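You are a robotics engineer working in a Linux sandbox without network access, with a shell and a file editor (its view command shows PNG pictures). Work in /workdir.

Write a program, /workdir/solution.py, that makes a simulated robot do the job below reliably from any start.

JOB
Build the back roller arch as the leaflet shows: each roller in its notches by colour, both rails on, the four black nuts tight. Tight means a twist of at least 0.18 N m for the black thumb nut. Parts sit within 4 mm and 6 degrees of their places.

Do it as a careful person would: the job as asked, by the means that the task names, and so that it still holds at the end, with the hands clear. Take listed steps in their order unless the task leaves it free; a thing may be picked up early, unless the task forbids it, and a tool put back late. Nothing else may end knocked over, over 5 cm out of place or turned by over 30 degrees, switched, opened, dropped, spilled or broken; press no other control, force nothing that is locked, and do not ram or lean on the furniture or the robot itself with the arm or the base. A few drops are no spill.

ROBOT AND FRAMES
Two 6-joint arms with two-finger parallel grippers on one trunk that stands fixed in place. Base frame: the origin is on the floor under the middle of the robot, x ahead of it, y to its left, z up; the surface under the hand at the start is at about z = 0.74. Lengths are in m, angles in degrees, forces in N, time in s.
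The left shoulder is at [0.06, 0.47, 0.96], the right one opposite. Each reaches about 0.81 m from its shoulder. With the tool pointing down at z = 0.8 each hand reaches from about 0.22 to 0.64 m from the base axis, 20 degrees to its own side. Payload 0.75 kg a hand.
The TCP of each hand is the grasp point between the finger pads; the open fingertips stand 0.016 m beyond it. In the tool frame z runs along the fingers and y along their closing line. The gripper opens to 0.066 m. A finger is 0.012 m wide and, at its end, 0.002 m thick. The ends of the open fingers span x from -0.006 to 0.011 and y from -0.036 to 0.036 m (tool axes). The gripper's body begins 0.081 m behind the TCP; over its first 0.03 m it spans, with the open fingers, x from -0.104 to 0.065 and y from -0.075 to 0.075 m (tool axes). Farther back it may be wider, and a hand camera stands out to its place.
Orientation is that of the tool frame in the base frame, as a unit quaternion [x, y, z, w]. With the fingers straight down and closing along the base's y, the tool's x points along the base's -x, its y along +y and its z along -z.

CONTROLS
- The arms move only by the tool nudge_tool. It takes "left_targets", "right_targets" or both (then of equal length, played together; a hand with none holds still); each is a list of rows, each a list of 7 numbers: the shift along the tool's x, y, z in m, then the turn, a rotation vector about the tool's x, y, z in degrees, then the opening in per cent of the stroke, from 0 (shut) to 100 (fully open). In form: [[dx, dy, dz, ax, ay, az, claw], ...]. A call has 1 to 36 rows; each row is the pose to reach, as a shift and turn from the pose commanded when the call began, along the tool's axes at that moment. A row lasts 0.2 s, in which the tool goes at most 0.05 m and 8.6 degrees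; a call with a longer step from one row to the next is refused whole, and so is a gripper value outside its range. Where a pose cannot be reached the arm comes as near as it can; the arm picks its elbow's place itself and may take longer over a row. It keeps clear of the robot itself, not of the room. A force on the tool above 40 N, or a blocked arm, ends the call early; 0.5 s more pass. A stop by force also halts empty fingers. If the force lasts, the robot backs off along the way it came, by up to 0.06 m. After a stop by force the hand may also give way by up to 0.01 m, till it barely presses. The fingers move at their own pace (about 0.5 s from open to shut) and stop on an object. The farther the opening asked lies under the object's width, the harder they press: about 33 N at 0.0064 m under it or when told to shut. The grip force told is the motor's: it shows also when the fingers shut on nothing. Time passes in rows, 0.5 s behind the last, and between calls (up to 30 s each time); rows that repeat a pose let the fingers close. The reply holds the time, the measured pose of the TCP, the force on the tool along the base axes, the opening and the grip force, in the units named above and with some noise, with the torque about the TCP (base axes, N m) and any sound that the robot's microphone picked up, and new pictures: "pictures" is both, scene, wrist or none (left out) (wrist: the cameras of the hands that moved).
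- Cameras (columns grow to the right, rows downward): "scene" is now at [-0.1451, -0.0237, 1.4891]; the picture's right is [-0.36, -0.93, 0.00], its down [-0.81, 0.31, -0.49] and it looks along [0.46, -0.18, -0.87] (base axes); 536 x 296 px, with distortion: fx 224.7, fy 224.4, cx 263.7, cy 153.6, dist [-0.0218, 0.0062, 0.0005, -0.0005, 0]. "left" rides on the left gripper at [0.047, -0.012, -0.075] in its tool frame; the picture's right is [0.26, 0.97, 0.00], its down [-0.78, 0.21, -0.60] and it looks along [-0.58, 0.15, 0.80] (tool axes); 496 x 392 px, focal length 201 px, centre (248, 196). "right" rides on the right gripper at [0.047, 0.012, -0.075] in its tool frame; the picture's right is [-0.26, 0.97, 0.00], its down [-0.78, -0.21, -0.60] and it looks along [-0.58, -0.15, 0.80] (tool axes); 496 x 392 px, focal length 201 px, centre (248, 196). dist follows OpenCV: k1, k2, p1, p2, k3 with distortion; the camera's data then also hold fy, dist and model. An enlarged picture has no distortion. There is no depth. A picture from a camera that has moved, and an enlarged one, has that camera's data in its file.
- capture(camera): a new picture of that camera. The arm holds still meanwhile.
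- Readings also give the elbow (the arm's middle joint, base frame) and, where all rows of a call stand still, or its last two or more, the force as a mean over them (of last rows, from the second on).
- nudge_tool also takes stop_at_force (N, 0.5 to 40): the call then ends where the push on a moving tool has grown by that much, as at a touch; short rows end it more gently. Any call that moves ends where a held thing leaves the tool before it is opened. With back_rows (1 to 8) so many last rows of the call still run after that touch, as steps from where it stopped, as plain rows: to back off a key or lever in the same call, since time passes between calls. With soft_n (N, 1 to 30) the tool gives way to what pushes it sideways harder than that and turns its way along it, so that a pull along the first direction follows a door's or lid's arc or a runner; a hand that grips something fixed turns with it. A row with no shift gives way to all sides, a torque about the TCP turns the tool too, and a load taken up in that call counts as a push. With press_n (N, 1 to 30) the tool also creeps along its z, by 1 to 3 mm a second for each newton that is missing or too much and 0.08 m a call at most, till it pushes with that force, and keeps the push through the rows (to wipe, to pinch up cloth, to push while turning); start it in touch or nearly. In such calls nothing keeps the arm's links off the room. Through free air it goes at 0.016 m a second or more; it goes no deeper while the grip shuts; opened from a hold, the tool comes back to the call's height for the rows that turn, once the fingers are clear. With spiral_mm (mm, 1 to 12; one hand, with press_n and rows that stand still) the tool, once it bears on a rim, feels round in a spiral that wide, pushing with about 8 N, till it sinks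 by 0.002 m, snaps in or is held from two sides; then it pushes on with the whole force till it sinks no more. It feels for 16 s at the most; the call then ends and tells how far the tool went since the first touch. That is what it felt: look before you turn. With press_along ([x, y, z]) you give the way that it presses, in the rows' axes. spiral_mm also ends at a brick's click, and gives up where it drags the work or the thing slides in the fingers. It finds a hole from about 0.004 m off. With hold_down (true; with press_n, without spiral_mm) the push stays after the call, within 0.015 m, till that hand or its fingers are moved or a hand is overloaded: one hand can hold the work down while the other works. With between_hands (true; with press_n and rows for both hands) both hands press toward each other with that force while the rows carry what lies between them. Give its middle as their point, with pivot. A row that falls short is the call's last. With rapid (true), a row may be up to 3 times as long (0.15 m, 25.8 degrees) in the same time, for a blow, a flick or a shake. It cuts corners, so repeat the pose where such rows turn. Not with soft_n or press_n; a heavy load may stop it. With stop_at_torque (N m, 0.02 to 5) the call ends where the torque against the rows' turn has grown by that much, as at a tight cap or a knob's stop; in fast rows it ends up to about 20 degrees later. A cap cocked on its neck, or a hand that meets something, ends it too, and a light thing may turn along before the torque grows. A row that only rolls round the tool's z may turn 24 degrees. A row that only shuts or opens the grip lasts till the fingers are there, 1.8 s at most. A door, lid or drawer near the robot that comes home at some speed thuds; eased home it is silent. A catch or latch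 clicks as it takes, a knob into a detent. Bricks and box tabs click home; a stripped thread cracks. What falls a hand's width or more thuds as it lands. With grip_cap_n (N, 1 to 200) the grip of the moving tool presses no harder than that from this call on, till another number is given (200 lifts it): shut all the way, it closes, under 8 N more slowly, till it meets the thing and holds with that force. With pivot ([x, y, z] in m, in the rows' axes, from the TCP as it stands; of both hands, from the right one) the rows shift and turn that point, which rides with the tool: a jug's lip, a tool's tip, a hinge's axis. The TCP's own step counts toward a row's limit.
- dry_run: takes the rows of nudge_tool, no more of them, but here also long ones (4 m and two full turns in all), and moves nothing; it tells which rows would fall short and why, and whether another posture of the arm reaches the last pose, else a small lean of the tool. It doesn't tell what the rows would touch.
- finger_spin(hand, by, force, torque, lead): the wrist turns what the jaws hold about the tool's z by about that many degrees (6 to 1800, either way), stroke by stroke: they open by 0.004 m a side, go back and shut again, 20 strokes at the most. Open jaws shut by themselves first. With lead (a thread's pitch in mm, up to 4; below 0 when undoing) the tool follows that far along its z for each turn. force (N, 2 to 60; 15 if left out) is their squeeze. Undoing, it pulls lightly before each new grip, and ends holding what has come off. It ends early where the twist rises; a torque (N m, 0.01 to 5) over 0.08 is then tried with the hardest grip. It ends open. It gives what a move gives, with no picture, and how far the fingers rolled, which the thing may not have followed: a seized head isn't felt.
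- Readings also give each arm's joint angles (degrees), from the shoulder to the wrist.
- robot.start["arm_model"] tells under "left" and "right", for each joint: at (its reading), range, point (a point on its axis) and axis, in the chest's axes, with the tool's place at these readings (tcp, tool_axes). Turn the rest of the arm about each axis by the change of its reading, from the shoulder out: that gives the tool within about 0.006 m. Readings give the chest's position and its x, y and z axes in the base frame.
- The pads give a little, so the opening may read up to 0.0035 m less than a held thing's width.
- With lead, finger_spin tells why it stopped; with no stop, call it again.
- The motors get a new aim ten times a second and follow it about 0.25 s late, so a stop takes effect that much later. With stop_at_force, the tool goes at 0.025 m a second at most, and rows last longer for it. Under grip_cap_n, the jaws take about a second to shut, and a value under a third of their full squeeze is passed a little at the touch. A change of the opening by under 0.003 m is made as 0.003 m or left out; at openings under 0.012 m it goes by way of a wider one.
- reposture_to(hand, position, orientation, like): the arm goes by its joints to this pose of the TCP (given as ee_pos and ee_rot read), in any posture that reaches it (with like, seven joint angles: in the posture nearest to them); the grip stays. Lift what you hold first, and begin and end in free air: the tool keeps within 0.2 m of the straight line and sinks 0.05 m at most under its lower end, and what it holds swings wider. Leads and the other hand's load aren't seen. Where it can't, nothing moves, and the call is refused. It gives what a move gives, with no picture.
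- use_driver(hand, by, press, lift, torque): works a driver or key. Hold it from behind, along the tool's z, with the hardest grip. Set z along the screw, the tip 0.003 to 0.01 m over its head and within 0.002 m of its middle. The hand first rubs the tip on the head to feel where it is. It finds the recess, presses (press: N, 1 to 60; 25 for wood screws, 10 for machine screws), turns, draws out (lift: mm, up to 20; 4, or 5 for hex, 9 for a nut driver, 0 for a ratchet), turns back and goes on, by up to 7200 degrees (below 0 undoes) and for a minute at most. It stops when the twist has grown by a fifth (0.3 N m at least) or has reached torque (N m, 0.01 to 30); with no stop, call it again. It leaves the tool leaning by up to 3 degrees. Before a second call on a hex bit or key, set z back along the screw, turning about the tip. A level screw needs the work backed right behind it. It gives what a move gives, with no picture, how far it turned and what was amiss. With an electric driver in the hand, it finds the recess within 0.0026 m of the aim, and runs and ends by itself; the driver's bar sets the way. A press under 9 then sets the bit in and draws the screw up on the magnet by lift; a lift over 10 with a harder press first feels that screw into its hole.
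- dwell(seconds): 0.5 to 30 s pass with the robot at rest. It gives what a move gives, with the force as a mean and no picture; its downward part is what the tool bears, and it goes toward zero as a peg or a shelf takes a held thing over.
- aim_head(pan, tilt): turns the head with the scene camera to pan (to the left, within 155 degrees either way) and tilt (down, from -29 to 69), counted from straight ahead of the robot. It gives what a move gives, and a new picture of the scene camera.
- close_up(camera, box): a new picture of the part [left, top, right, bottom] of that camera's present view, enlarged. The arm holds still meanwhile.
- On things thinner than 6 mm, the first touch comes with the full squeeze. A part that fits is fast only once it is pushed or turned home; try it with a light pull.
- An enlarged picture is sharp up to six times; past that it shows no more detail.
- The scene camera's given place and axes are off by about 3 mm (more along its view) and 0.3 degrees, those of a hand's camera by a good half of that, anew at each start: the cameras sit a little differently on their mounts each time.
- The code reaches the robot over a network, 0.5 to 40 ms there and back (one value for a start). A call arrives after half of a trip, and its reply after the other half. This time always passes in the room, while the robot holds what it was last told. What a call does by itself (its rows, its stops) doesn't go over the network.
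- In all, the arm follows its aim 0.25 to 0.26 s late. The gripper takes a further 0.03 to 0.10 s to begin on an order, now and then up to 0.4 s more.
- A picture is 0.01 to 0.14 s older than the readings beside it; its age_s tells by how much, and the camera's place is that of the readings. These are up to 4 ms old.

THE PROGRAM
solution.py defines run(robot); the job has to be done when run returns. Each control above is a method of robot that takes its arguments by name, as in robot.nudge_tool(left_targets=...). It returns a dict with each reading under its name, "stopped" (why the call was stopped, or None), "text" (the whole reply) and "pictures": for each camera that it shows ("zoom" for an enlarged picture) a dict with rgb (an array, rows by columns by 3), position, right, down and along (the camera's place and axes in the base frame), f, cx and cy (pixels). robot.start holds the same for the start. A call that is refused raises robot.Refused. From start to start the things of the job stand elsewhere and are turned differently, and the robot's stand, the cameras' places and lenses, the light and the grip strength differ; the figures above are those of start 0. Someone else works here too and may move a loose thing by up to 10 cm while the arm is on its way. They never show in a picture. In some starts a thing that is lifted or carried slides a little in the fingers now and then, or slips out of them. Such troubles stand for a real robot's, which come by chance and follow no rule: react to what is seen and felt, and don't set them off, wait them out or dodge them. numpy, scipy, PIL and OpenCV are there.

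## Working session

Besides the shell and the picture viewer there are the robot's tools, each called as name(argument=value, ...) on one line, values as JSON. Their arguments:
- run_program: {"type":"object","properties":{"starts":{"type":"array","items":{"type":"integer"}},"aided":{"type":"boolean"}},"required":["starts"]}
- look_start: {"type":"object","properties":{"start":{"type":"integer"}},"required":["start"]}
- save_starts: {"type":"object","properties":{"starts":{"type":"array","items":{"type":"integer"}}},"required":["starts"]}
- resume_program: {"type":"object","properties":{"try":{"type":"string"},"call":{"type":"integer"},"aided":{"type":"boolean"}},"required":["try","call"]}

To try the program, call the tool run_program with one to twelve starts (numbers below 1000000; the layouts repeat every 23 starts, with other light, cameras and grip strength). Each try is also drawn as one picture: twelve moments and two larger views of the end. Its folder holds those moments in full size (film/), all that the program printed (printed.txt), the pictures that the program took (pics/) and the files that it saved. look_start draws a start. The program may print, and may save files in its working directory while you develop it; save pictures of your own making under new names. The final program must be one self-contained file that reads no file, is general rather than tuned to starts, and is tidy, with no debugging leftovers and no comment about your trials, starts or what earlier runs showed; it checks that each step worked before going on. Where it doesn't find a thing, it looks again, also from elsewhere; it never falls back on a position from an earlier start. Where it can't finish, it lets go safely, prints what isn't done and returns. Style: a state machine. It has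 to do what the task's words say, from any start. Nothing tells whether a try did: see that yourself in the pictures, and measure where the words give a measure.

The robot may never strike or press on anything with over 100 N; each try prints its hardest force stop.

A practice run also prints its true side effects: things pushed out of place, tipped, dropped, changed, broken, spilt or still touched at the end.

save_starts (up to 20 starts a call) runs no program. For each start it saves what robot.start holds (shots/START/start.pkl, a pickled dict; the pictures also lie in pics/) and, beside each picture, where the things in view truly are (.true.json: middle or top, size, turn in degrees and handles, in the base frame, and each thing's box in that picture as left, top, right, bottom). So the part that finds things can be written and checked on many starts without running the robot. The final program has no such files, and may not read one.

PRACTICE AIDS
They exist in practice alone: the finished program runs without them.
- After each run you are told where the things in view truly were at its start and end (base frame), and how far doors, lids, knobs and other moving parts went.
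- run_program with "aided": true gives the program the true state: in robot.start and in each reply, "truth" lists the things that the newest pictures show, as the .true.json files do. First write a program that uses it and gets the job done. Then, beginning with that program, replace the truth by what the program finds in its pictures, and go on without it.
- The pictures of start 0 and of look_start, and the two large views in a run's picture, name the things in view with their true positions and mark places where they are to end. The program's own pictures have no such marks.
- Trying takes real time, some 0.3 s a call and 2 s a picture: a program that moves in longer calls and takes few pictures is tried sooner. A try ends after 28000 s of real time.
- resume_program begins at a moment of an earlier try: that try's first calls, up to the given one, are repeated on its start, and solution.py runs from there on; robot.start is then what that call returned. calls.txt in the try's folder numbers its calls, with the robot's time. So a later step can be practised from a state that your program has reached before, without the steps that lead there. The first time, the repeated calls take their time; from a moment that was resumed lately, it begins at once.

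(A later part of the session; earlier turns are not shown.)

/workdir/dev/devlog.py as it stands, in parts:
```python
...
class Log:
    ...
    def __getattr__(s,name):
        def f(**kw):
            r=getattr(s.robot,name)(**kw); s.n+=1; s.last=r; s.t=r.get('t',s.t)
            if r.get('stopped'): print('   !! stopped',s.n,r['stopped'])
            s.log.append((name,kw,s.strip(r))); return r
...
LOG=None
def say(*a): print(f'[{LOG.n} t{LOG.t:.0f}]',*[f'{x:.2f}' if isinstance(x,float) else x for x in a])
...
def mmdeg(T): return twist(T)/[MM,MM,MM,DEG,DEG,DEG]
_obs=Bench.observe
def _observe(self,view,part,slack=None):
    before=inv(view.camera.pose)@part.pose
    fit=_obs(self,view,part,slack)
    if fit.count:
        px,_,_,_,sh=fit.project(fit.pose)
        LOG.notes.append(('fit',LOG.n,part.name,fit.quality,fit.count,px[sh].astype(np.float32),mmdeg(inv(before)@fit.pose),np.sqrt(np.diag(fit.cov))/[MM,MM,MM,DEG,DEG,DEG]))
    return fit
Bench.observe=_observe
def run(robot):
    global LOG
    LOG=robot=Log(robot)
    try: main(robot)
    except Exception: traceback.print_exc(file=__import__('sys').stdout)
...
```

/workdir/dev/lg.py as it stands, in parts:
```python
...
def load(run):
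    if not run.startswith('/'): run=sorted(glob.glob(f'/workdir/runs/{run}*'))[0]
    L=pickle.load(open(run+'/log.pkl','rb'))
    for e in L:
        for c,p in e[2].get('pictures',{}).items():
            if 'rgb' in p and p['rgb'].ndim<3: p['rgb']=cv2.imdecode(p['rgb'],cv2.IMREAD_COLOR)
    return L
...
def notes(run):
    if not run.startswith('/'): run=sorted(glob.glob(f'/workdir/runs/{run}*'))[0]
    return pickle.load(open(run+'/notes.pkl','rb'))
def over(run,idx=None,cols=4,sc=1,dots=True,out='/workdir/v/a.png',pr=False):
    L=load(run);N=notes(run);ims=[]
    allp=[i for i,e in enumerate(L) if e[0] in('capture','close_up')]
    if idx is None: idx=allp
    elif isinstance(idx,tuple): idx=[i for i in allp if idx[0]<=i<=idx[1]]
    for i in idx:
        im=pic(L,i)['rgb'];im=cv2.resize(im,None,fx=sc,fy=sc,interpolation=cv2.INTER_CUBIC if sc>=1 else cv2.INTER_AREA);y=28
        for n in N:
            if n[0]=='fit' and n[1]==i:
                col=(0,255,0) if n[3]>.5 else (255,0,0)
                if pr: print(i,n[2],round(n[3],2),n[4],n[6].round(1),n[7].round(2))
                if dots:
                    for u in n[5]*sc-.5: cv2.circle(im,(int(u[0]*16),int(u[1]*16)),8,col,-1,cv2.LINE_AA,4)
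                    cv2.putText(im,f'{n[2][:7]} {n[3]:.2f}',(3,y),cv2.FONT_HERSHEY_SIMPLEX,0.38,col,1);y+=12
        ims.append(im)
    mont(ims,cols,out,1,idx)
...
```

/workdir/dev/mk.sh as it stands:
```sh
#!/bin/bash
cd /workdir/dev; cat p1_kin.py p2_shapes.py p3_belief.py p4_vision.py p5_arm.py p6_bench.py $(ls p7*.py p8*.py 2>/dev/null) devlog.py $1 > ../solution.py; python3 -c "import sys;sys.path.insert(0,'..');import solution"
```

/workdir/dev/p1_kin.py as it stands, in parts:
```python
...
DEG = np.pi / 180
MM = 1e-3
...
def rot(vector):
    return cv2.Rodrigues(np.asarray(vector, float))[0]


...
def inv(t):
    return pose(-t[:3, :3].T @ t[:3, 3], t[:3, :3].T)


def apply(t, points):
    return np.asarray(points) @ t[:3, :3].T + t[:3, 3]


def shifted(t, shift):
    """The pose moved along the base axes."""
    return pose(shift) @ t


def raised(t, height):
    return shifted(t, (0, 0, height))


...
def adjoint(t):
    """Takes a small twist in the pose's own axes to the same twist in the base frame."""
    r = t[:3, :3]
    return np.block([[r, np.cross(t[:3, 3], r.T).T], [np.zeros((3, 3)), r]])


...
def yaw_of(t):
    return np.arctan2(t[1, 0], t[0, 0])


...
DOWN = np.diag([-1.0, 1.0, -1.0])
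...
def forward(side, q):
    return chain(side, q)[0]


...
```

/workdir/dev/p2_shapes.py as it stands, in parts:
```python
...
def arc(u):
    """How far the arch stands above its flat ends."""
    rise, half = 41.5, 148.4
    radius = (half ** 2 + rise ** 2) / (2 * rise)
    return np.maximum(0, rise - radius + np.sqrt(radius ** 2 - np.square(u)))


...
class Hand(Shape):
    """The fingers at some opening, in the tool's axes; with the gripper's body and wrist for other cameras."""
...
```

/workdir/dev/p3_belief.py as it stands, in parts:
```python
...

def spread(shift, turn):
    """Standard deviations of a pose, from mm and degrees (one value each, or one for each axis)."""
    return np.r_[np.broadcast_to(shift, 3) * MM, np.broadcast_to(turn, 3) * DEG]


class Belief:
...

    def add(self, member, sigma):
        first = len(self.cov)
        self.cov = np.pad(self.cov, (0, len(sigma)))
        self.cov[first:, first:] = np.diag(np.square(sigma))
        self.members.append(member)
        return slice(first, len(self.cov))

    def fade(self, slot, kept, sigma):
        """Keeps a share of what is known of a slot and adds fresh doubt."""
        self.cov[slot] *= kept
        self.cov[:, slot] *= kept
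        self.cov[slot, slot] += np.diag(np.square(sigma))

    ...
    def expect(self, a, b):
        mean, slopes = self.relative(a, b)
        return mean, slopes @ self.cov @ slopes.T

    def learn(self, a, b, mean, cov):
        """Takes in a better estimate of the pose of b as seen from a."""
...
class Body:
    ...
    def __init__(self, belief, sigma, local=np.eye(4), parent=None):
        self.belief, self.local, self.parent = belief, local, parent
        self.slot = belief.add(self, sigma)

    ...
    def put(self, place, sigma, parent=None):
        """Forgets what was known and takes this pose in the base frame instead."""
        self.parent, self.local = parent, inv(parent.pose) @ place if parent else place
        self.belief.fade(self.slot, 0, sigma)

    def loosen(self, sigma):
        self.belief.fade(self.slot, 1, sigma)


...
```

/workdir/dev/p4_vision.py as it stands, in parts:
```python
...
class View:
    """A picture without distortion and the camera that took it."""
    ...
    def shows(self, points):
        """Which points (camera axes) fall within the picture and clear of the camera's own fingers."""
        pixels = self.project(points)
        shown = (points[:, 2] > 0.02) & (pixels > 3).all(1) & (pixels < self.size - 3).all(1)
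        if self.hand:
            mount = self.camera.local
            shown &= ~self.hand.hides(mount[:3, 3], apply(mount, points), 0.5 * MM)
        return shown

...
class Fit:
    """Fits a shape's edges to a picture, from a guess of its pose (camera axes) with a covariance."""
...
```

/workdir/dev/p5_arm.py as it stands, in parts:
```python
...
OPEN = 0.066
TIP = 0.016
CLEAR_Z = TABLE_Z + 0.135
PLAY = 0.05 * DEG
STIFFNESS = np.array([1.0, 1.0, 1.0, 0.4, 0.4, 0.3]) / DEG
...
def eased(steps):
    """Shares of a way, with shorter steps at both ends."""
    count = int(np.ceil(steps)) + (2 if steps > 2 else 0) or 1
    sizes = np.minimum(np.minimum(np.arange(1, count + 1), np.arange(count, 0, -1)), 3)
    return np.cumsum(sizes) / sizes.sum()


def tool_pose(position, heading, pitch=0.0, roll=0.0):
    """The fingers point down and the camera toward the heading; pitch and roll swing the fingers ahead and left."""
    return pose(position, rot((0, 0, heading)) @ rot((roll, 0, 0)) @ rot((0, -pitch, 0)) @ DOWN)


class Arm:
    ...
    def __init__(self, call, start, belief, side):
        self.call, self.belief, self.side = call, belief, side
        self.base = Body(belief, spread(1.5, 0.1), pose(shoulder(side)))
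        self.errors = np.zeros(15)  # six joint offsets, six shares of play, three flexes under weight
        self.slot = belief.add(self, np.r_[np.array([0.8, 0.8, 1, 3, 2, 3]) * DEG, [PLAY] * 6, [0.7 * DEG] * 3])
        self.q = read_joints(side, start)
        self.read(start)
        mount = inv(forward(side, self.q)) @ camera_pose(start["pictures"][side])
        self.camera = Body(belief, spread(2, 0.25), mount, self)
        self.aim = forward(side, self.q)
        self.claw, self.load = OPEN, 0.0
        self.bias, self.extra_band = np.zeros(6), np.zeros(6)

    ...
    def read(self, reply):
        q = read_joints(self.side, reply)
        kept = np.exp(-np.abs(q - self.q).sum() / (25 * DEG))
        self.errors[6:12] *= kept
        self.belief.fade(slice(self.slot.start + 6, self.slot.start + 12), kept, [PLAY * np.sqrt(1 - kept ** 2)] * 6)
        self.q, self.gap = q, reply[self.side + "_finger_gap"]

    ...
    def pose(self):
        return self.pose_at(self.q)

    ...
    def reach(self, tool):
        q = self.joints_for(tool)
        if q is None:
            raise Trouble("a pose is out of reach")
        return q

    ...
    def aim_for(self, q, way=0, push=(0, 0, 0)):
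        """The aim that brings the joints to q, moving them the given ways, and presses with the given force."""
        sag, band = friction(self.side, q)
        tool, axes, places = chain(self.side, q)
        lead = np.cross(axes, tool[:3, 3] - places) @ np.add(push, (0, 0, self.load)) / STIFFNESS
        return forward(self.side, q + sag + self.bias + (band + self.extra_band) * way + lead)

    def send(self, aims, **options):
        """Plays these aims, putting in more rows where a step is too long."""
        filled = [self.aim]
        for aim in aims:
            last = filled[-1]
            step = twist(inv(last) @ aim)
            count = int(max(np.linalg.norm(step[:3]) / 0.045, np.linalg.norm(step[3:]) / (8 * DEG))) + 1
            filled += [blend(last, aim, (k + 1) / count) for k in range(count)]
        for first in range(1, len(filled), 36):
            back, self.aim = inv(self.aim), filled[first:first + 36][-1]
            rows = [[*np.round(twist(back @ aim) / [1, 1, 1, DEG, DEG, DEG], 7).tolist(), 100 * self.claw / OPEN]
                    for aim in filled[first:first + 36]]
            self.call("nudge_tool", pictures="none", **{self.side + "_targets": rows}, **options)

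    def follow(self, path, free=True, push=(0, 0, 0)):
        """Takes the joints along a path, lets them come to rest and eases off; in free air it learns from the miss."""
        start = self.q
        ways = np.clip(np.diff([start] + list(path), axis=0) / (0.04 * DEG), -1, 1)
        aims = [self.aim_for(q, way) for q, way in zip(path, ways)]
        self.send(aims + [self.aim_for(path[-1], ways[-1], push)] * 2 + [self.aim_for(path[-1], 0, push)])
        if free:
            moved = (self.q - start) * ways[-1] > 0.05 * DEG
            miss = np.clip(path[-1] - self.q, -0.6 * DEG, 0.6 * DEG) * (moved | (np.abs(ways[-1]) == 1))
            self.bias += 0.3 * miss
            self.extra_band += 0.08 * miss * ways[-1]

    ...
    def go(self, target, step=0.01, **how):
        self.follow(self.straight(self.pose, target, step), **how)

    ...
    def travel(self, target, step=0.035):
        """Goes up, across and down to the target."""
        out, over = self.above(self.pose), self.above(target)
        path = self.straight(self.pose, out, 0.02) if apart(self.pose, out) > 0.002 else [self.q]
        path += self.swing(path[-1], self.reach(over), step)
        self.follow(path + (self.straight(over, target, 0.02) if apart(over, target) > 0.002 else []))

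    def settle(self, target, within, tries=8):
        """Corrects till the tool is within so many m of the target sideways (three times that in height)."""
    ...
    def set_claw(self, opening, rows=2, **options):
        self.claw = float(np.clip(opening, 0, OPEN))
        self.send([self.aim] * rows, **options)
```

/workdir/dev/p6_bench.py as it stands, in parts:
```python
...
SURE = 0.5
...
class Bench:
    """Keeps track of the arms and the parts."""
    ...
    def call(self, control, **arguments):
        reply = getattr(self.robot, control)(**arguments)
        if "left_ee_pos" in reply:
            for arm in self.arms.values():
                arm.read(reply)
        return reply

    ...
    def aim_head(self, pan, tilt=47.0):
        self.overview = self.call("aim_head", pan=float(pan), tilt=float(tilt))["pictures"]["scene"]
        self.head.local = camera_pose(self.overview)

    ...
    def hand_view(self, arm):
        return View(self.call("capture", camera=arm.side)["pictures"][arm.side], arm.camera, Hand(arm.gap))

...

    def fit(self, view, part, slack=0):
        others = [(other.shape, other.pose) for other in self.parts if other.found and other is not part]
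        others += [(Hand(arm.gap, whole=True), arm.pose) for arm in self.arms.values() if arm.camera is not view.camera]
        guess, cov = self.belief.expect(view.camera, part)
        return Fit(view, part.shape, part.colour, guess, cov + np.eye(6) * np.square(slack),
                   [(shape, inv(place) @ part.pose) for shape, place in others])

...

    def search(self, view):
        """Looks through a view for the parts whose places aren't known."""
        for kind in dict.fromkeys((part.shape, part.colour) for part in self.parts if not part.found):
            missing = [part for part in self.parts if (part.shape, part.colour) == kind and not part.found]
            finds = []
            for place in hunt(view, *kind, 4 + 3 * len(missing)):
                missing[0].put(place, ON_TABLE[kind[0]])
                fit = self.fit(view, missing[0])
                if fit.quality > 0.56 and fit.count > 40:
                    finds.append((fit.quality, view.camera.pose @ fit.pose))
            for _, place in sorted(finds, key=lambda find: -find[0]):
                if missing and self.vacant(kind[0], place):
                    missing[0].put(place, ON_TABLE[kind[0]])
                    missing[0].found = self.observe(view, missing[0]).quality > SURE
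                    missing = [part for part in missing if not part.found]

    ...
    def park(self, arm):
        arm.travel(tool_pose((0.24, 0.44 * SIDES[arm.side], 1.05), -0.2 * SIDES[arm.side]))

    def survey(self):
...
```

View /workdir/v/a.png

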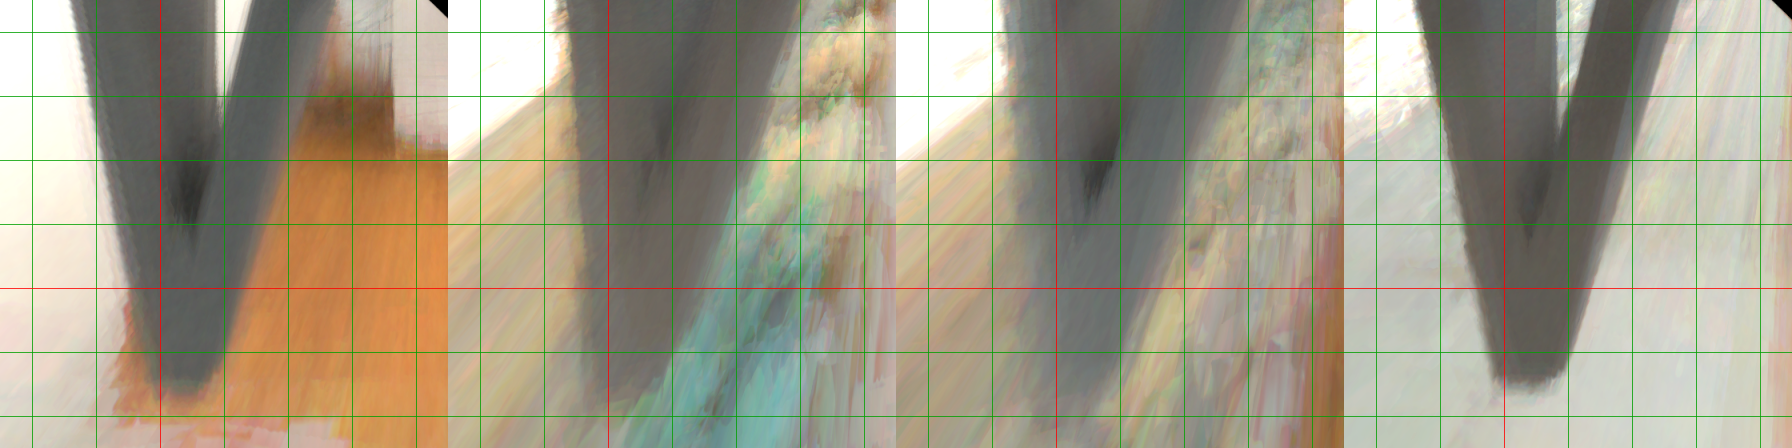

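```bash
cd /workdir/dev; python3 - <<'EOF'
import re
def sub(f,a,b,n=1):
    s=open(f).read(); assert a in s,(f,a); open(f,'w').write(s.replace(a,b) if n==0 else s.replace(a,b,n))
sub('p3_belief.py','''def spread(shift, turn):
    """Standard deviations of a pose, from mm and degrees (one value each, or one for each axis)."""
    return np.r_[np.broadcast_to(shift, 3) * MM, np.broadcast_to(turn, 3) * DEG]
''','''def spread(shift, turn, about=np.eye(4)):
    """The covariance of a pose, from deviations in mm and degrees (one value or three) in the axes of about."""
    root = adjoint(about) * np.r_[np.broadcast_to(shift, 3) * MM, np.broadcast_to(turn, 3) * DEG]
    return root @ root.T
''')
sub('p3_belief.py','''    def add(self, member, sigma):
        first = len(self.cov)
        self.cov = np.pad(self.cov, (0, len(sigma)))
        self.cov[first:, first:] = np.diag(np.square(sigma))''','''    def add(self, member, doubt):
        first = len(self.cov)
        self.cov = np.pad(self.cov, (0, len(doubt)))
        self.cov[first:, first:] = doubt''')
sub('p3_belief.py','''    def fade(self, slot, kept, sigma):''','''    def snapshot(self):
        return self.cov.copy(), [member.mean.copy() for member in self.members]

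    def restore(self, snapshot):
        self.cov = snapshot[0].copy()
        for member, mean in zip(self.members, snapshot[1]):
            member.mean = mean.copy()

    def fade(self, slot, kept, doubt):''')
sub('p3_belief.py','self.cov[slot, slot] += np.diag(np.square(sigma))','self.cov[slot, slot] += doubt')
s=open('p3_belief.py').read().replace('sigma','doubt').replace('self.local','self.mean').replace('local','mean')
open('p3_belief.py','w').write(s)
sub('p4_vision.py','self.camera.local','self.camera.mean')
s=open('p5_arm.py').read().replace('self.errors','self.mean')
s=s.replace('''belief.add(self, np.r_[np.array([0.8, 0.8, 1, 3, 2, 3]) * DEG, [PLAY] * 6, [0.7 * DEG] * 3])''','''belief.add(self, np.diag(np.r_[0.8, 0.8, 1, 3, 2, 3, [PLAY] * 6, [0.7] * 3] * DEG) ** 2)''')
s=s.replace('PLAY = 0.05 * DEG','PLAY = 0.05')
s=s.replace('''        self.belief.fade(slice(self.slot.start + 6, self.slot.start + 12), kept, [PLAY * np.sqrt(1 - kept ** 2)] * 6)''','''        play = slice(self.slot.start + 6, self.slot.start + 12)
        self.belief.fade(play, kept, np.eye(6) * (PLAY * DEG) ** 2 * (1 - kept ** 2))''')
s=s.replace('TIP = 0.016\n','PINCH = pose((0.003, 0, 0.011), (0, 0.8 * DEG, 0))  # amid the pads near their tips, in line with the wrist\n')
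s=s.replace('''    """The fingers point down and the camera toward the heading; pitch and roll swing the fingers ahead and left."""
    return pose(position, rot((0, 0, heading)) @ rot((roll, 0, 0)) @ rot((0, -pitch, 0)) @ DOWN)''','''    """Pinches a point from above with the camera toward the heading; pitch and roll swing the tips ahead and left."""
    return pose(position, rot((0, 0, heading)) @ rot((roll, 0, 0)) @ rot((0, -pitch, 0)) @ DOWN) @ inv(PINCH)''')
s=s.replace("axis=0) / (0.04 * DEG), -1, 1)","axis=0) * len(path) / (0.04 * DEG), -1, 1)")
s=s.replace('''            self.call("nudge_tool", pictures="none", **{self.side + "_targets": rows}, **options)
''','''            reply = self.call("nudge_tool", pictures="none", **{self.side + "_targets": rows}, **options)
''')
s=s.replace("def follow(self, path, free=True, push=(0, 0, 0)):","def follow(self, path, free=True, push=(0, 0, 0), **options):").replace("[self.aim_for(path[-1], 0, push)])","[self.aim_for(path[-1], 0, push)], **options)")
open('p5_arm.py','w').write(s)
s=open('p6_bench.py').read().replace('self.head.local','self.head.mean')
a=s.index('    def fit(self');b=s.index('    def search(')
s=s[:a]+'''    def fit(self, view, part):
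        others = [(other.shape, other.pose) for other in self.parts if other.found and other is not part]
        others += [(Hand(arm.gap, whole=True), arm.pose) for arm in self.arms.values() if arm.camera is not view.camera]
        return Fit(view, part.shape, part.colour, *self.belief.expect(view.camera, part),
                   [(shape, inv(place) @ part.pose) for shape, place in others])

    def observe(self, view, part):
        """Learns a part's pose from a view if it fits there. Gives the fit."""
        fit = self.fit(view, part)
        if fit.quality > SURE:
            self.belief.learn(view.camera, part, fit.pose, fit.cov)
        return fit

    def track(self, views, part, *shifts):
        """Follows a part that may have shifted, taking a larger shift only if it fits clearly better."""
        before, tried = self.belief.snapshot(), []
        for rank, shift in enumerate(shifts):
            self.belief.restore(before)
            part.loosen(shift)
            fits = [self.observe(view, part) for view in views]
            quality = np.mean([fit.quality for fit in fits if fit.count > 20] or [0])
            tried.append((quality - 0.05 * rank, quality, self.belief.snapshot()))
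        _, quality, after = max(tried, key=lambda trial: trial[0])
        self.belief.restore(after if quality > SURE else before)
        return quality

'''+s[b:]
open('p6_bench.py','w').write(s)
s=open('devlog.py').read().replace("def _observe(self,view,part,slack=None):","def _observe(self,view,part):").replace("_obs(self,view,part,slack)","_obs(self,view,part)")
s=s.replace("/[MM,MM,MM,DEG,DEG,DEG]))\n    return fit","/[MM,MM,MM,DEG,DEG,DEG],fit.pose,fit.points[sh].astype(np.float32)))\n    return fit")
s=s.replace("r=getattr(s.robot,name)(**kw);","r=getattr(s.robot,name)(**kw);r['_pic']=s.n+1;[p.__setitem__('n',s.n+1) for p in (r.get('pictures') or {}).values()];")
s=s.replace("LOG.notes.append(('fit',LOG.n,","LOG.notes.append(('fit',view.n,")
s=s.replace("Bench.observe=_observe","""Bench.observe=_observe
_vi=View.__init__
def _vinit(self,picture,*a):
    self.n=picture.get('n',0);_vi(self,picture,*a)
View.__init__=_vinit""")
open('devlog.py','w').write(s)
s=open('lg.py').read().replace("for n in N:\n            if n[0]=='fit' and n[1]==i:","for n in {(m[2],m[4]>0,round(float(m[5][:,0].mean())/60) if 'roller' in m[2] or 'nut' in m[2] else 0):m for m in N if m[0]=='fit' and m[1]==i}.values():\n            if True:")
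open('lg.py','w').write(s)
EOF
grep -n "mean" p3_belief.py | head -30
cat > e10.py <<'EOF'
def main(robot):
    b=Bench(robot);b.survey()
    F=b.frame.pose
    if F[1,0]<0: b.frame.mean=F@pose(turn=(0,0,np.pi));F=b.frame.pose   # x toward left, y toward the robot
    arm=b.arms['right'];other=b.arms['left'];k=-1
    F0,FS=spread((.2,.2,0),(0,0,.05)),spread((4,4,0),(0,0,1.5))
    def lookall(a,first=()):
        v=b.hand_view(a)
        for o in list(first)+[p for p in b.parts if p not in first]:
            if o.found: b.observe(v,o)
    def wz(a,box):
        return View(robot.close_up(camera=a.side,box=box)['pictures']['zoom'],a.camera,Hand(a.gap))
    def take(part,point):
        rel=inv(arm.pose@PINCH)@part.pose;rel[1,3]-=apply(rel,point)[1]
        part.put(arm.pose@PINCH@rel,spread((2,.25,2),(1.5,3,1.5),inv(rel)),arm)
    def slip(part,s): return spread((s,.05*s,s),(.3*s,s,.3*s),inv(part.mean)@PINCH)
    st=apply(F,(-k*.1651,.056,.041));fy=yaw_of(F)
    W=tool_pose(st,fy+(0 if k>0 else np.pi),30*DEG)@pose((0,0,-.075))
    other.travel(W);lookall(other)
    r=min(b.rails,key=lambda r:r.pose[1,3])
    if r.pose[0,0]>0: r.mean=r.mean@pose(turn=(0,0,np.pi))   # +x toward the robot
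    gp=np.array((.140,0,(arc(140)+5)*MM))
    G=tool_pose(gp,np.pi,20*DEG)
    arm.claw=.04
    arm.travel(raised(r.pose@G,.08))
    for h in (.03,0):
        lookall(arm,[b.frame]);T=raised(r.pose@G,h);arm.go(T)
        if h: arm.settle(T,.001)
    b.observe(b.hand_view(arm),r)
    arm.set_claw(0,4);take(r,gp)
    arm.go(raised(arm.pose,.03))
    q=b.track([b.hand_view(arm),wz(arm,[165,60,330,190])],r,slip(r,.2),slip(r,3));say('held',q,mmdeg(G@r.mean),mmdeg(arm.camera.mean)[:3])
    seat=pose((0,.056,.0202),(0,0,0 if k>0 else np.pi))
    def target(far,near):
        S=b.frame.pose@seat@pose((0,0,(far+near)/2*MM),(0,-np.arcsin((near-far)/330.2),0))
        return S@inv(r.mean)
    def holes():
        rel=inv(b.frame.pose@seat)@r.pose
        return [(apply(rel,(s*.1651,0,0))-(s*.1651,0,0))*1000 for s in (-1,1)]
    def look(zoom=False):
        vs=[b.hand_view(a) for a in (arm,other)]+([wz(a,[165,40,330,170]) for a in (arm,other)] if zoom else [])
        q=[b.track(vs,b.frame,F0,FS),b.track(vs,r,slip(r,.2),slip(r,2))]
        say(np.array(q),*holes(),mmdeg(G@r.mean))
    arm.travel(target(45,55));look(1)
    for far,near in ((28,34),(23,30),(23,30),(13,26),(10,23),(8,12),(5,5)):
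        T=target(far,near);arm.go(T,.004,free=far>20);look(far==5)
    arm.set_claw(.024,3)
    r.put(b.frame.pose@seat,spread((.6,.5,.2),(.3,.05,.15)),b.frame)
    arm.go(raised(arm.pose,.05))
    vs=[b.hand_view(a) for a in (arm,other)]+[wz(a,[165,40,330,170]) for a in (arm,other)]
    say(b.track(vs,b.frame,F0,FS),b.track(vs,r,0*F0),*holes())
    b.park(other)
    for v_,pitch,hc,span in ((.056,0,-40*DEG,300*DEG),(-.056,30*DEG,30*DEG,100*DEG)):
        n=min((n for n in b.nuts if n.found and not n.parent and n.pose[1,3]<F[1,3]),key=lambda n:n.pose[0,3])
        kp=np.array((0,0,.0095))
        N=lambda:tool_pose(apply(n.pose,kp),.3,pitch)
        arm.claw=.045
        arm.travel(raised(N(),.07))
        for h in (.025,0):
            lookall(arm,[n]);T=raised(N(),h);arm.go(T)
            if h: arm.settle(T,.001)
        b.observe(b.hand_view(arm),n)
        arm.set_claw(0,4);take(n,kp)
        arm.go(raised(arm.pose,.04))
        q=b.track([b.hand_view(arm),wz(arm,[205,130,288,200])],n,slip(n,.2),slip(n,3));say('held',q,apply(inv(PINCH)@n.mean,kp)*1000,n.pose[:3,2],mmdeg(arm.camera.mean)[:3])
        stud=np.array((k*.1651,v_,.0411))
        def on(h):
            S=b.frame.pose@pose(stud+(0,0,h*MM));T=tool_pose((0,0,0),.5,pitch)
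            T[:3,:3]=rot(np.cross((T@n.mean)[:3,2],S[:3,2]))@T[:3,:3]
            return shifted(T,S[:3,3]-(T@n.mean)[:3,3])
        def look():
            vs=[b.hand_view(arm)];q=[b.track(vs,b.frame,F0,FS),b.observe(vs[0],r).quality,b.track(vs,n,*((slip(n,.2),slip(n,2)) if n.parent is arm else (spread((0,0,.6),0),)))]
            say(np.array(q),((inv(b.frame.pose)@n.pose)[:3,3]-stud)*1000,n.pose[:3,2],b.frame.pose[:2,3]*1000)
        arm.travel(on(30));look()
        arm.go(on(8));look()
        arm.go(on(2),.003);arm.settle(on(2),.0005);look()
        arm.go(on(-6),.002,free=False);look()
        arm.go(arm.pose,free=False,push=(0,0,-3));look()
        def tq():
            r=LOG.last;return np.r_[r['right_torque'][2]*100,arm.gap*1000,arm.q[5]/DEG]
        def at(head):
            return tool_pose(apply(n.pose,kp),head,pitch)
        def arcp(h0,h1,step): return [arm.reach(at(h0+(h1-h0)*s)) for s in eased(abs(h1-h0)/step)]
        z=(inv(b.frame.pose)@n.pose)[2,3];n.put(b.frame.pose@pose(np.r_[stud[:2],z]),spread((.2,.2,1),.3),b.frame)
        h0=.5;h1=hc-span/2;total=0;done=False
        for i in range(40):
            left=(5.5*360 if not pitch else 9999)*DEG-total;he=max(h1,h0-left)
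            path=arcp(h0,he,7*DEG if not pitch else 4*DEG)
            for c in range(0,len(path),32):
                arm.follow(path[c:c+32],free=False,push=(0,0,-1),**({'stop_at_torque':.15} if pitch else {}))
                if LOG.last['stopped']: done=True;break
            total+=h0-he;say('turn',total/DEG,tq(),mmdeg(inv(at(he))@arm.pose)[:3],LOG.last['right_contact_force'])
            if done:
                print(LOG.last['text']);arm.aim=forward('right',arm.q);he=yaw_of(arm.pose@pose(turn=(0,0,np.pi)))
                for j in range(3): arm.send([arm.aim]*3);say(tq(),LOG.last['right_ee_pos'])
            if done or he>h1: break
            arm.go(arm.pose,free=False)
            arm.set_claw(.035,2);h0=hc+span/2
            arm.follow(arcp(he,h0,7.5*DEG))
            look();e=mmdeg(inv(at(h0))@arm.pose)[:3];n0=LOG.n
            arm.settle(at(h0),.0008);say('   back',e,LOG.n-n0)
            arm.set_claw(0,3)
        hi=0
        for j in range(1,90):
            if he-5*DEG<h1:
                arm.set_claw(.035,2);h0=hc+span/2;arm.follow(arcp(he,h0,7.5*DEG));look();arm.settle(at(h0),.0008);arm.set_claw(0,3);he=h0
            he-=(2 if hi>10 else 5)*DEG
            arm.go(at(he),.03,free=False);t=tq();hi=max(hi,t[0]);print(t,end='')
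            if t[0]>45 or hi>10 and j>75: break
        print()
        arm.go(arm.pose,free=False)
        arm.set_claw(.04)
        arm.go(raised(arm.pose,.03));look();b.observe(wz(arm,[205,100,288,170]),n)
    b.park(arm)
EOF
./mk.sh e10.py
```

```text
24:        return self.cov.copy(), [member.mean.copy() for member in self.members]
28:        for member, mean in zip(self.members, snapshot[1]):
29:            member.mean = mean.copy()
43:        mean, slopes = self.relative(a, b)
44:        return mean, slopes @ self.cov @ slopes.T
46:    def learn(self, a, b, mean, cov):
54:            step = gain @ twist(inv(self.relative(a, b)[0]) @ mean)
62:    def __init__(self, belief, doubt, mean=np.eye(4), parent=None):
63:        self.belief, self.mean, self.parent = belief, mean, parent
68:        return self.parent.pose @ self.mean if self.parent else self.mean
72:        slopes[:, self.slot] = adjoint(base @ self.mean)
73:        return base @ self.mean, slopes
76:        self.mean = self.mean @ untwist(step)
80:        self.parent, self.mean = parent, inv(parent.pose) @ place if parent else place
```

run_program(starts=[26])

```text
start 26: the program ran to its end; ended at 133 s after 86 calls; force stops 0; side effects: arch nut is still touched; picture: runs/014_start26/film.png
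truly, at the start (base frame, m): roller frame middle [0.555, -0.006, 0.771], turned -88.0 degrees; beige roller middle [0.397, 0.03, 0.768], turned -91.0 degrees; teal roller middle [0.394, -0.138, 0.768], turned -91.0 degrees; black roller middle [0.399, 0.142, 0.768], turned -91.0 degrees; black roller middle [0.395, -0.082, 0.768], turned -91.0 degrees; teal roller middle [0.398, 0.086, 0.768], turned -91.0 degrees; beige roller middle [0.396, -0.026, 0.768], turned -91.0 degrees; curved keeper rail middle [0.514, 0.205, 0.765], turned -1.0 degrees; curved keeper rail middle [0.483, -0.218, 0.765], turned 0.0 degrees; black thumb nut middle [0.496, 0.257, 0.747], turned 113.0 degrees; black thumb nut middle [0.608, 0.25, 0.747], turned 99.0 degrees; black thumb nut middle [0.464, -0.294, 0.747], turned -173.0 degrees; black thumb nut middle [0.649, -0.263, 0.747], turned 144.0 degrees; ribbed roller rest middle [0.397, 0.002, 0.745], turned -91.0 degrees
truly, at the end (base frame, m): roller frame middle [0.554, -0.007, 0.771], turned -88.0 degrees; beige roller middle [0.397, 0.03, 0.768], turned -91.0 degrees; teal roller middle [0.394, -0.138, 0.768], turned -91.0 degrees; black roller middle [0.399, 0.142, 0.768], turned -91.0 degrees; black roller middle [0.395, -0.082, 0.768], turned -91.0 degrees; teal roller middle [0.398, 0.086, 0.768], turned -91.0 degrees; beige roller middle [0.396, -0.026, 0.768], turned -91.0 degrees; curved keeper rail middle [0.514, 0.205, 0.765], turned -1.0 degrees; curved keeper rail middle [0.498, -0.009, 0.785], turned 92.0 degrees; black thumb nut middle [0.496, 0.257, 0.747], turned 113.0 degrees; black thumb nut middle [0.608, 0.25, 0.747], turned 99.0 degrees; black thumb nut middle [0.504, -0.174, 0.782], turned -164.0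 degrees; black thumb nut middle [0.649, -0.263, 0.747], turned 144.0 degrees; ribbed roller rest middle [0.397, 0.002, 0.745], turned -91.0 degrees; red plug middle [0.475, -0.418, 0.747], turned -90.0 degrees; orange plug middle [0.44, -0.418, 0.747], turned -90.0 degrees
[23 t52] held 0.81 [ 1.76  1.05 -1.77  1.25 -0.02 -0.32] [ 49.95  13.07 -75.34]
[29 t63] [0.8  0.84] [-2.41 -1.92 50.92] [-2.42 -4.03 53.29] [ 1.01  2.5  -0.64  1.81  0.58 -0.94]
[32 t67] [0.82 0.88] [-0.56 -4.39 27.64] [-0.63 -2.02 33.76] [ 0.85  2.47 -0.9   1.8   0.55 -0.93]
[35 t69] [0.79 0.87] [-0.2  -3.19 22.47] [-0.26 -1.2  28.2 ] [ 0.72  2.24 -0.32  1.79  0.82 -0.84]
[38 t71] [0.8  0.88] [-0.58 -1.23 22.1 ] [-0.65 -0.97 28.98] [ 0.68  1.85  0.16  1.75  1.05 -0.69]
[41 t73] [0.79 0.85] [ 0.3  -0.83 12.24] [-0.01 -1.25 26.4 ] [ 0.67  1.74 -0.04  1.73  1.01 -0.64]
[44 t75] [0.79 0.84] [-1.28  0.27 11.23] [-1.5   0.5  23.17] [ 0.6   1.74  0.05  1.65  1.06 -0.65]
[47 t78] [0.82 0.86] [-1.45 -0.76  9.21] [-1.47  0.59 13.27] [ 0.58  1.5  -0.41  1.62  0.88 -0.55]
[52 t81] [0.81 0.83] [-1.49  0.02  6.51] [-1.49  0.07  4.7 ] [ 0.45  1.37 -0.13  1.54  0.95 -0.51]
[58 t86] 0.81 0.83 [-0.51 -0.16  0.55] [-0.51 -0.31  0.45]
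[74 t115] held 0.57 [ 0.22 -0.17 -0.94] [0.08 0.03 1.  ] [ 49.67  13.56 -74.54]
[76 t121] [0.77 0.68 0.7 ] [-2.61 -2.15 31.46] [-0.01  0.    1.  ] [555.96  -5.16]
[78 t124] [0.75 0.69 0.71] [-0.26  0.26  7.81] [-0.  0.  1.] [555.95  -5.16]
[82 t128] [0.75 0.86 0.67] [-0.05 -0.3   1.81] [-0.  0.  1.] [555.85  -5.33]
[84 t131] [0.77 0.8  0.6 ] [ 0.36 -0.04 -5.6 ] [-0.  0.  1.] [555.94  -5.28]
[86 t133] [0.78 0.62 0.57] [ 0.05 -0.34 -6.61] [0.01 0.01 1.  ] [555.15  -6.13]
Traceback (most recent call last):
  File "solution.py", line 1037, in run
    try: main(robot)
         ~~~~^^^^^^^
  File "solution.py", line 1127, in main
    path=arcp(h0,he,7*DEG if not pitch else 4*DEG)
  File "solution.py", line 1122, in arcp
    def arcp(h0,h1,step): return [arm.reach(at(h0+(h1-h0)*s)) for s in eased(abs(h1-h0)/step)]
                                  ~~~~~~~~~^^^^^^^^^^^^^^^^^^
  File "solution.py", line 797, in reach
    raise Trouble("a pose is out of reach")
<run_path>.Trouble: a pose is out of reach
```

```bash
cd /workdir/dev; sed -i 's/((.056,0,-40\*DEG,300\*DEG)/((.056,0,31*DEG,300*DEG)/' e10.py; ./mk.sh e10.py; python3 lg.py 014 "[23,28,29,51,57,58,74]" 3 1.3 True; python3 -c "
from lg import *
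L=load('014');print([(i,e[0]) for i,e in enumerate(L) if e[0]=='close_up'])"
```

```text
[(4, 'close_up'), (5, 'close_up'), (6, 'close_up'), (23, 'close_up'), (28, 'close_up'), (29, 'close_up'), (51, 'close_up'), (52, 'close_up'), (57, 'close_up'), (58, 'close_up'), (74, 'close_up')]
```

View /workdir/v/a.png

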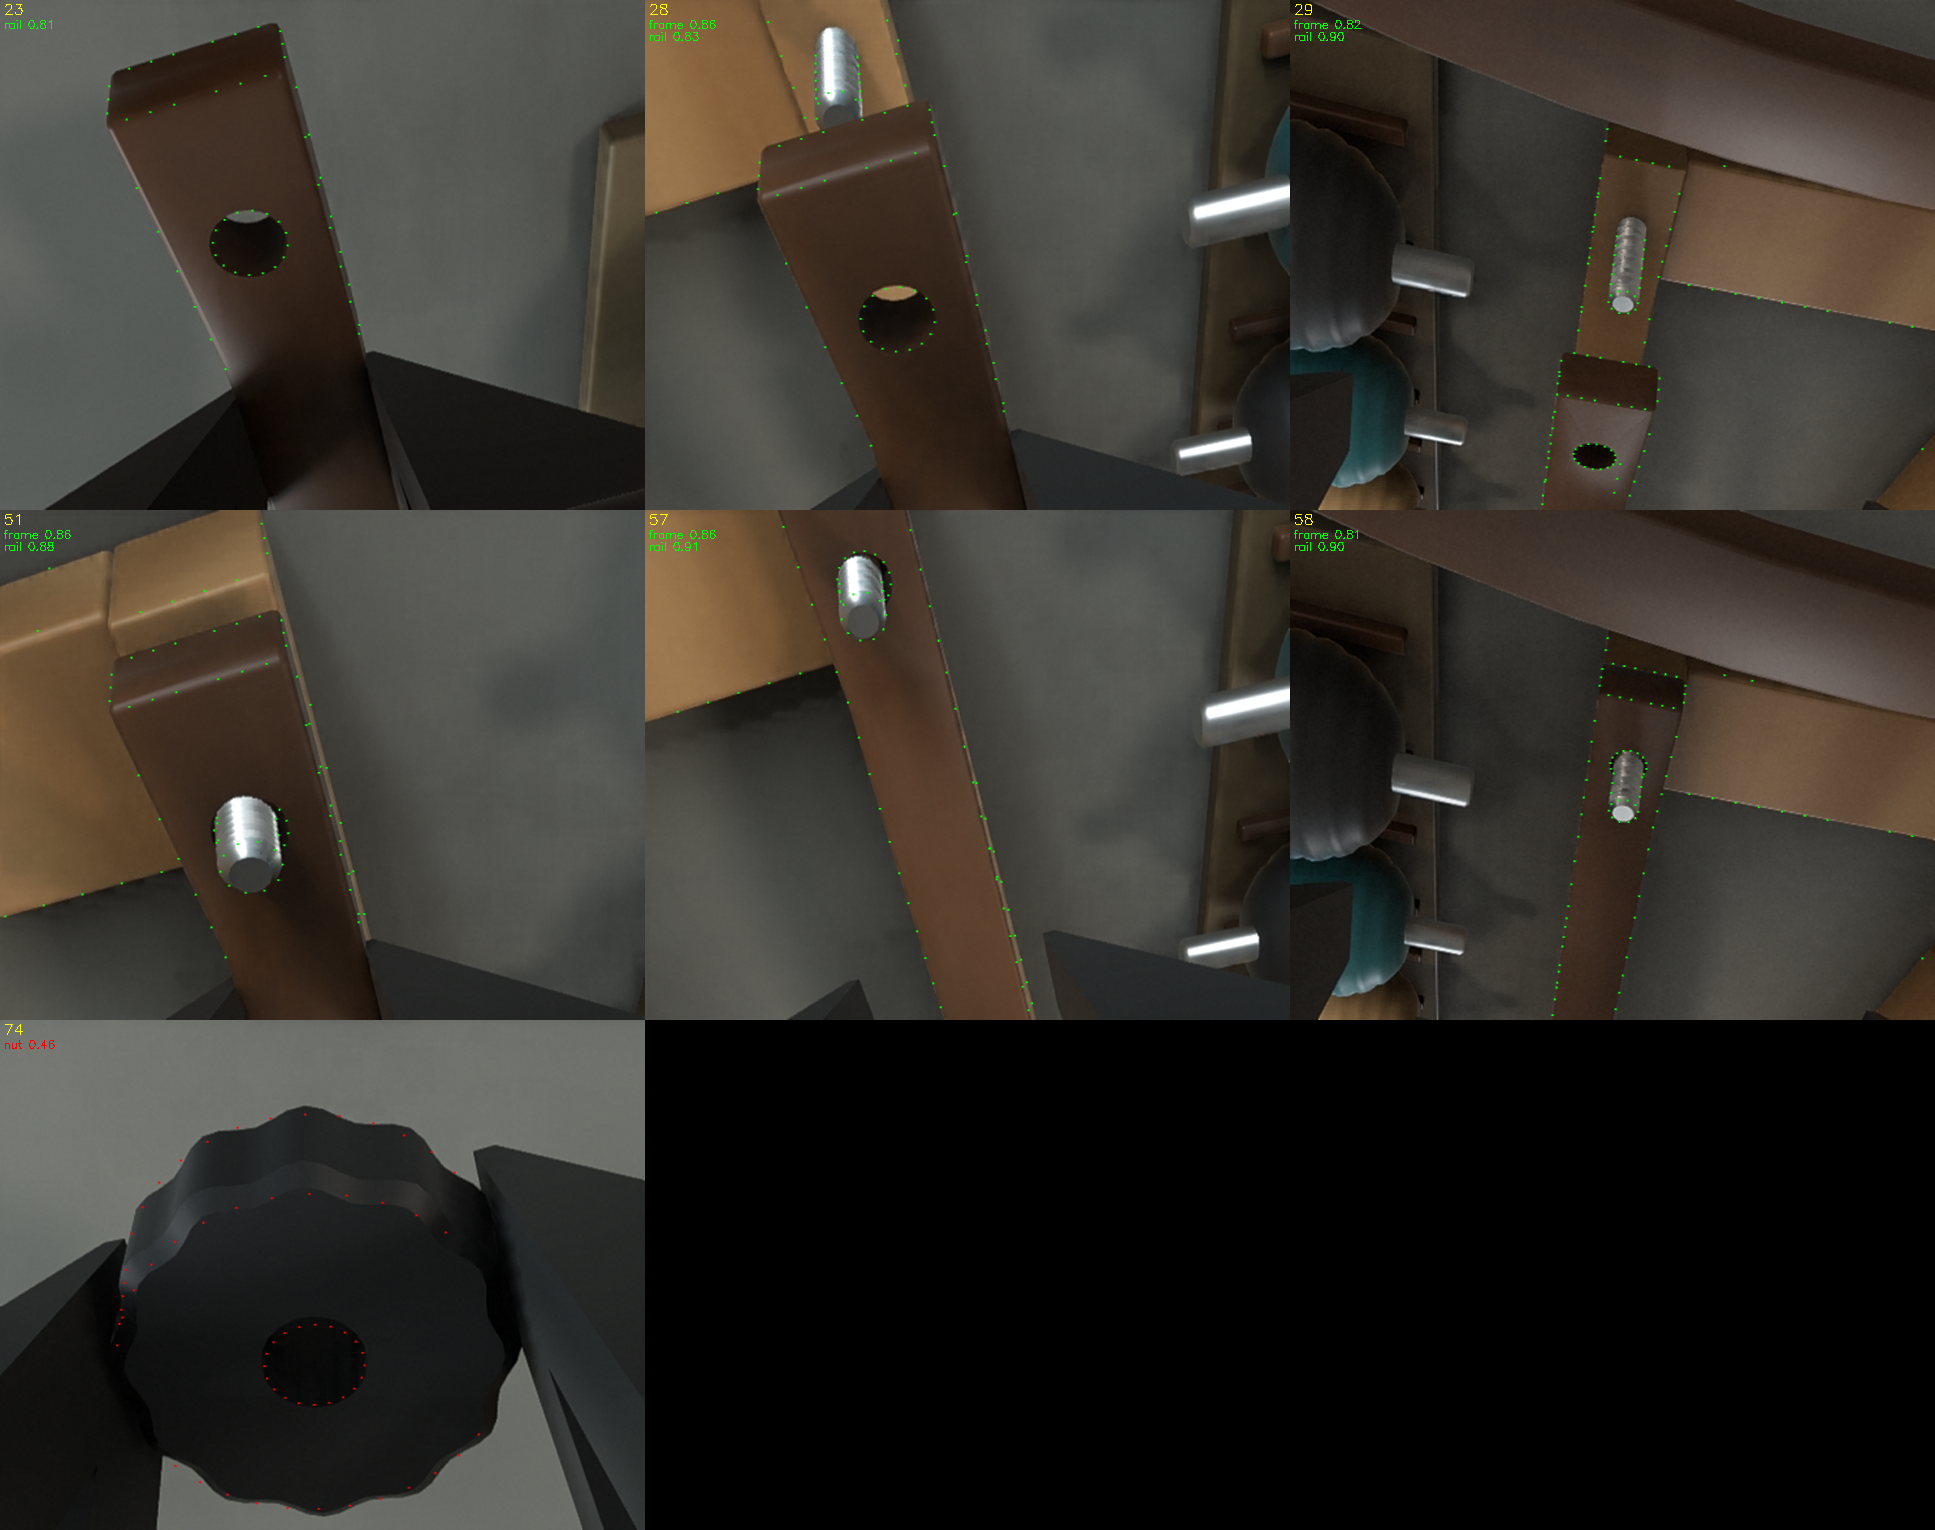

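run_program(starts=[26])

```text
start 26: the program ran to its end; ended at 1002 s after 518 calls; force stops 0; side effects: none; picture: runs/015_start26/film.png
truly, at the start (base frame, m): roller frame middle [0.555, -0.006, 0.771], turned -88.0 degrees; beige roller middle [0.397, 0.03, 0.768], turned -91.0 degrees; teal roller middle [0.394, -0.138, 0.768], turned -91.0 degrees; black roller middle [0.399, 0.142, 0.768], turned -91.0 degrees; black roller middle [0.395, -0.082, 0.768], turned -91.0 degrees; teal roller middle [0.398, 0.086, 0.768], turned -91.0 degrees; beige roller middle [0.396, -0.026, 0.768], turned -91.0 degrees; curved keeper rail middle [0.514, 0.205, 0.765], turned -1.0 degrees; curved keeper rail middle [0.483, -0.218, 0.765], turned 0.0 degrees; black thumb nut middle [0.496, 0.257, 0.747], turned 113.0 degrees; black thumb nut middle [0.608, 0.25, 0.747], turned 99.0 degrees; black thumb nut middle [0.464, -0.294, 0.747], turned -173.0 degrees; black thumb nut middle [0.649, -0.263, 0.747], turned 144.0 degrees; ribbed roller rest middle [0.397, 0.002, 0.745], turned -91.0 degrees
truly, at the end (base frame, m): roller frame middle [0.545, -0.01, 0.771], turned -91.0 degrees; beige roller middle [0.397, 0.03, 0.768], turned -91.0 degrees; teal roller middle [0.394, -0.138, 0.768], turned -91.0 degrees; black roller middle [0.399, 0.142, 0.768], turned -91.0 degrees; black roller middle [0.395, -0.082, 0.768], turned -91.0 degrees; teal roller middle [0.398, 0.086, 0.768], turned -91.0 degrees; beige roller middle [0.396, -0.026, 0.768], turned -91.0 degrees; curved keeper rail middle [0.514, 0.205, 0.765], turned -1.0 degrees; curved keeper rail middle [0.489, -0.009, 0.785], turned 89.0 degrees; black thumb nut middle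 [0.496, 0.257, 0.747], turned 113.0 degrees; black thumb nut middle [0.608, 0.25, 0.747], turned 99.0 degrees; black thumb nut middle [0.485, -0.174, 0.776], turned 160.0 degrees; black thumb nut middle [0.597, -0.177, 0.776], turned 154.0 degrees; blue plug middle [0.335, -0.418, 0.747], turned -90.0 degrees; yellow plug middle [0.37, -0.418, 0.747], turned -90.0 degrees; green plug middle [0.405, -0.418, 0.747], turned -90.0 degrees
449 t902] turn 2148.65 [-8.  24.6 68.8] [ 0.36 -0.8   0.46] [-0.2, -0.3, 2.4]
[453 t909] [0.81 0.   0.68] [ -0.22  -0.07 -11.81] [0.01 0.03 1.  ] [548.76  -9.35]
[453 t909]    back [-0.51  0.16  0.65] 0
   !! stopped 455 stopped in row 6 (right hand): the torque grew by the amount asked; the commanded pose is now the measured one
[455 t913] turn 2248.65 [-22.    24.3  -62.45] [-0.91 -3.12  0.91] [-2.7, 0.2, 0.8]
t: 912.7
left_ee_pos: [0.2419, 0.4361, 1.0596]
left_ee_rot: [0.066, 0.998, -0.018, 0.01]
left_contact_force: [0.6, -0.2, 0.1]
left_torque: [0.0, 0.02, 0.0]
left_finger_gap: 0.0659
left_finger_force: 0.1
left_joint angles: [8.5, -34.2, 0.0, 120.9, 2.0, 92.0, 0.9]
left_elbow: [-0.0578, 0.4881, 1.2419]
right_ee_pos: [0.6009, -0.1758, 0.7864]
right_ee_rot: [-0.534, 0.806, 0.131, 0.219]
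right_contact_force: [-2.7, 0.2, 0.8]
right_torque: [0.02, -0.22, -0.22]
right_finger_gap: 0.0243
right_finger_force: 29.0
right_joint angles: [22.4, 51.9, 0.0, 65.5, 28.6, 43.6, -62.5]
right_elbow: [0.3121, -0.366, 1.098]
right joints allow a turn about the tool's z of: [240.0, -110.0]
chest position: [-0.0002, -0.0001, 0.9599]
chest axes: [[1.0, 0.0, -0.0001], [0.0, 1.0, 0.0], [0.0001, 0.0, 1.0]]
head pan, tilt: [0.1, 47.1]
stopped in row 6 (right hand): the torque grew by the amount asked; the commanded pose is now the measured one
[456 t914] [-25.    24.3  -62.98] [0.6002, -0.1762, 0.7863]
[457 t915] [-24.    24.3  -62.98] [0.6002, -0.1762, 0.7863]
[458 t916] [-19.    24.3  -62.99] [0.6003, -0.1762, 0.7863]
[ 22.    24.3  -58.21][ 22.    24.3  -55.87][ 22.    24.3  -53.68][ 24.    24.3  -51.01][ 23.    24.3  -47.79][ 26.    24.3  -44.37][ 24.    24.3  -41.17][ 36.    24.3  -38.61][ 35.    24.6  -35.37][ 35.    24.6  -31.38][ 24.    24.6  -27.52][ 27.    24.8  -23.29][ 21.    24.8  -18.91][ 22.    24.8  -14.28][12.  24.8 -9.6][10.   24.8  -5.47][ 3.   24.6  -0.48][ 2.   24.6   4.13][ 8.   24.3   8.13][ 7.   24.3  11.89][11.   24.3  16.13][30.   24.3  19.29][30.   24.3  23.28][28.   24.3  26.43][15.   24.6  30.69][13.   24.6  33.87][19.   24.8  37.39][16.   24.8  40.53][ 6.  24.8 43.6][23.  24.6 46.6][ 0.  24.6 50.3][ 9.   24.3  52.03][ 2.  24.3 54.8][17.   24.3  56.33][25.   24.   58.41][13.  24.  60.1][17.   24.   62.49][20.   24.   63.92][499 t972] [0.84 0.   0.66] [ -0.22  -0.08 -11.95] [0.01 0.03 1.  ] [545.93 -10.57]
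[ 35.    24.3  -78.99][ 27.   24.3 -77.3][ 49.    24.3  -76.88]
[515 t993] [0.8  0.69 0.7 ] [ -0.21  -0.08 -12.01] [0.01 0.03 1.  ] [545.82 -10.68]
```

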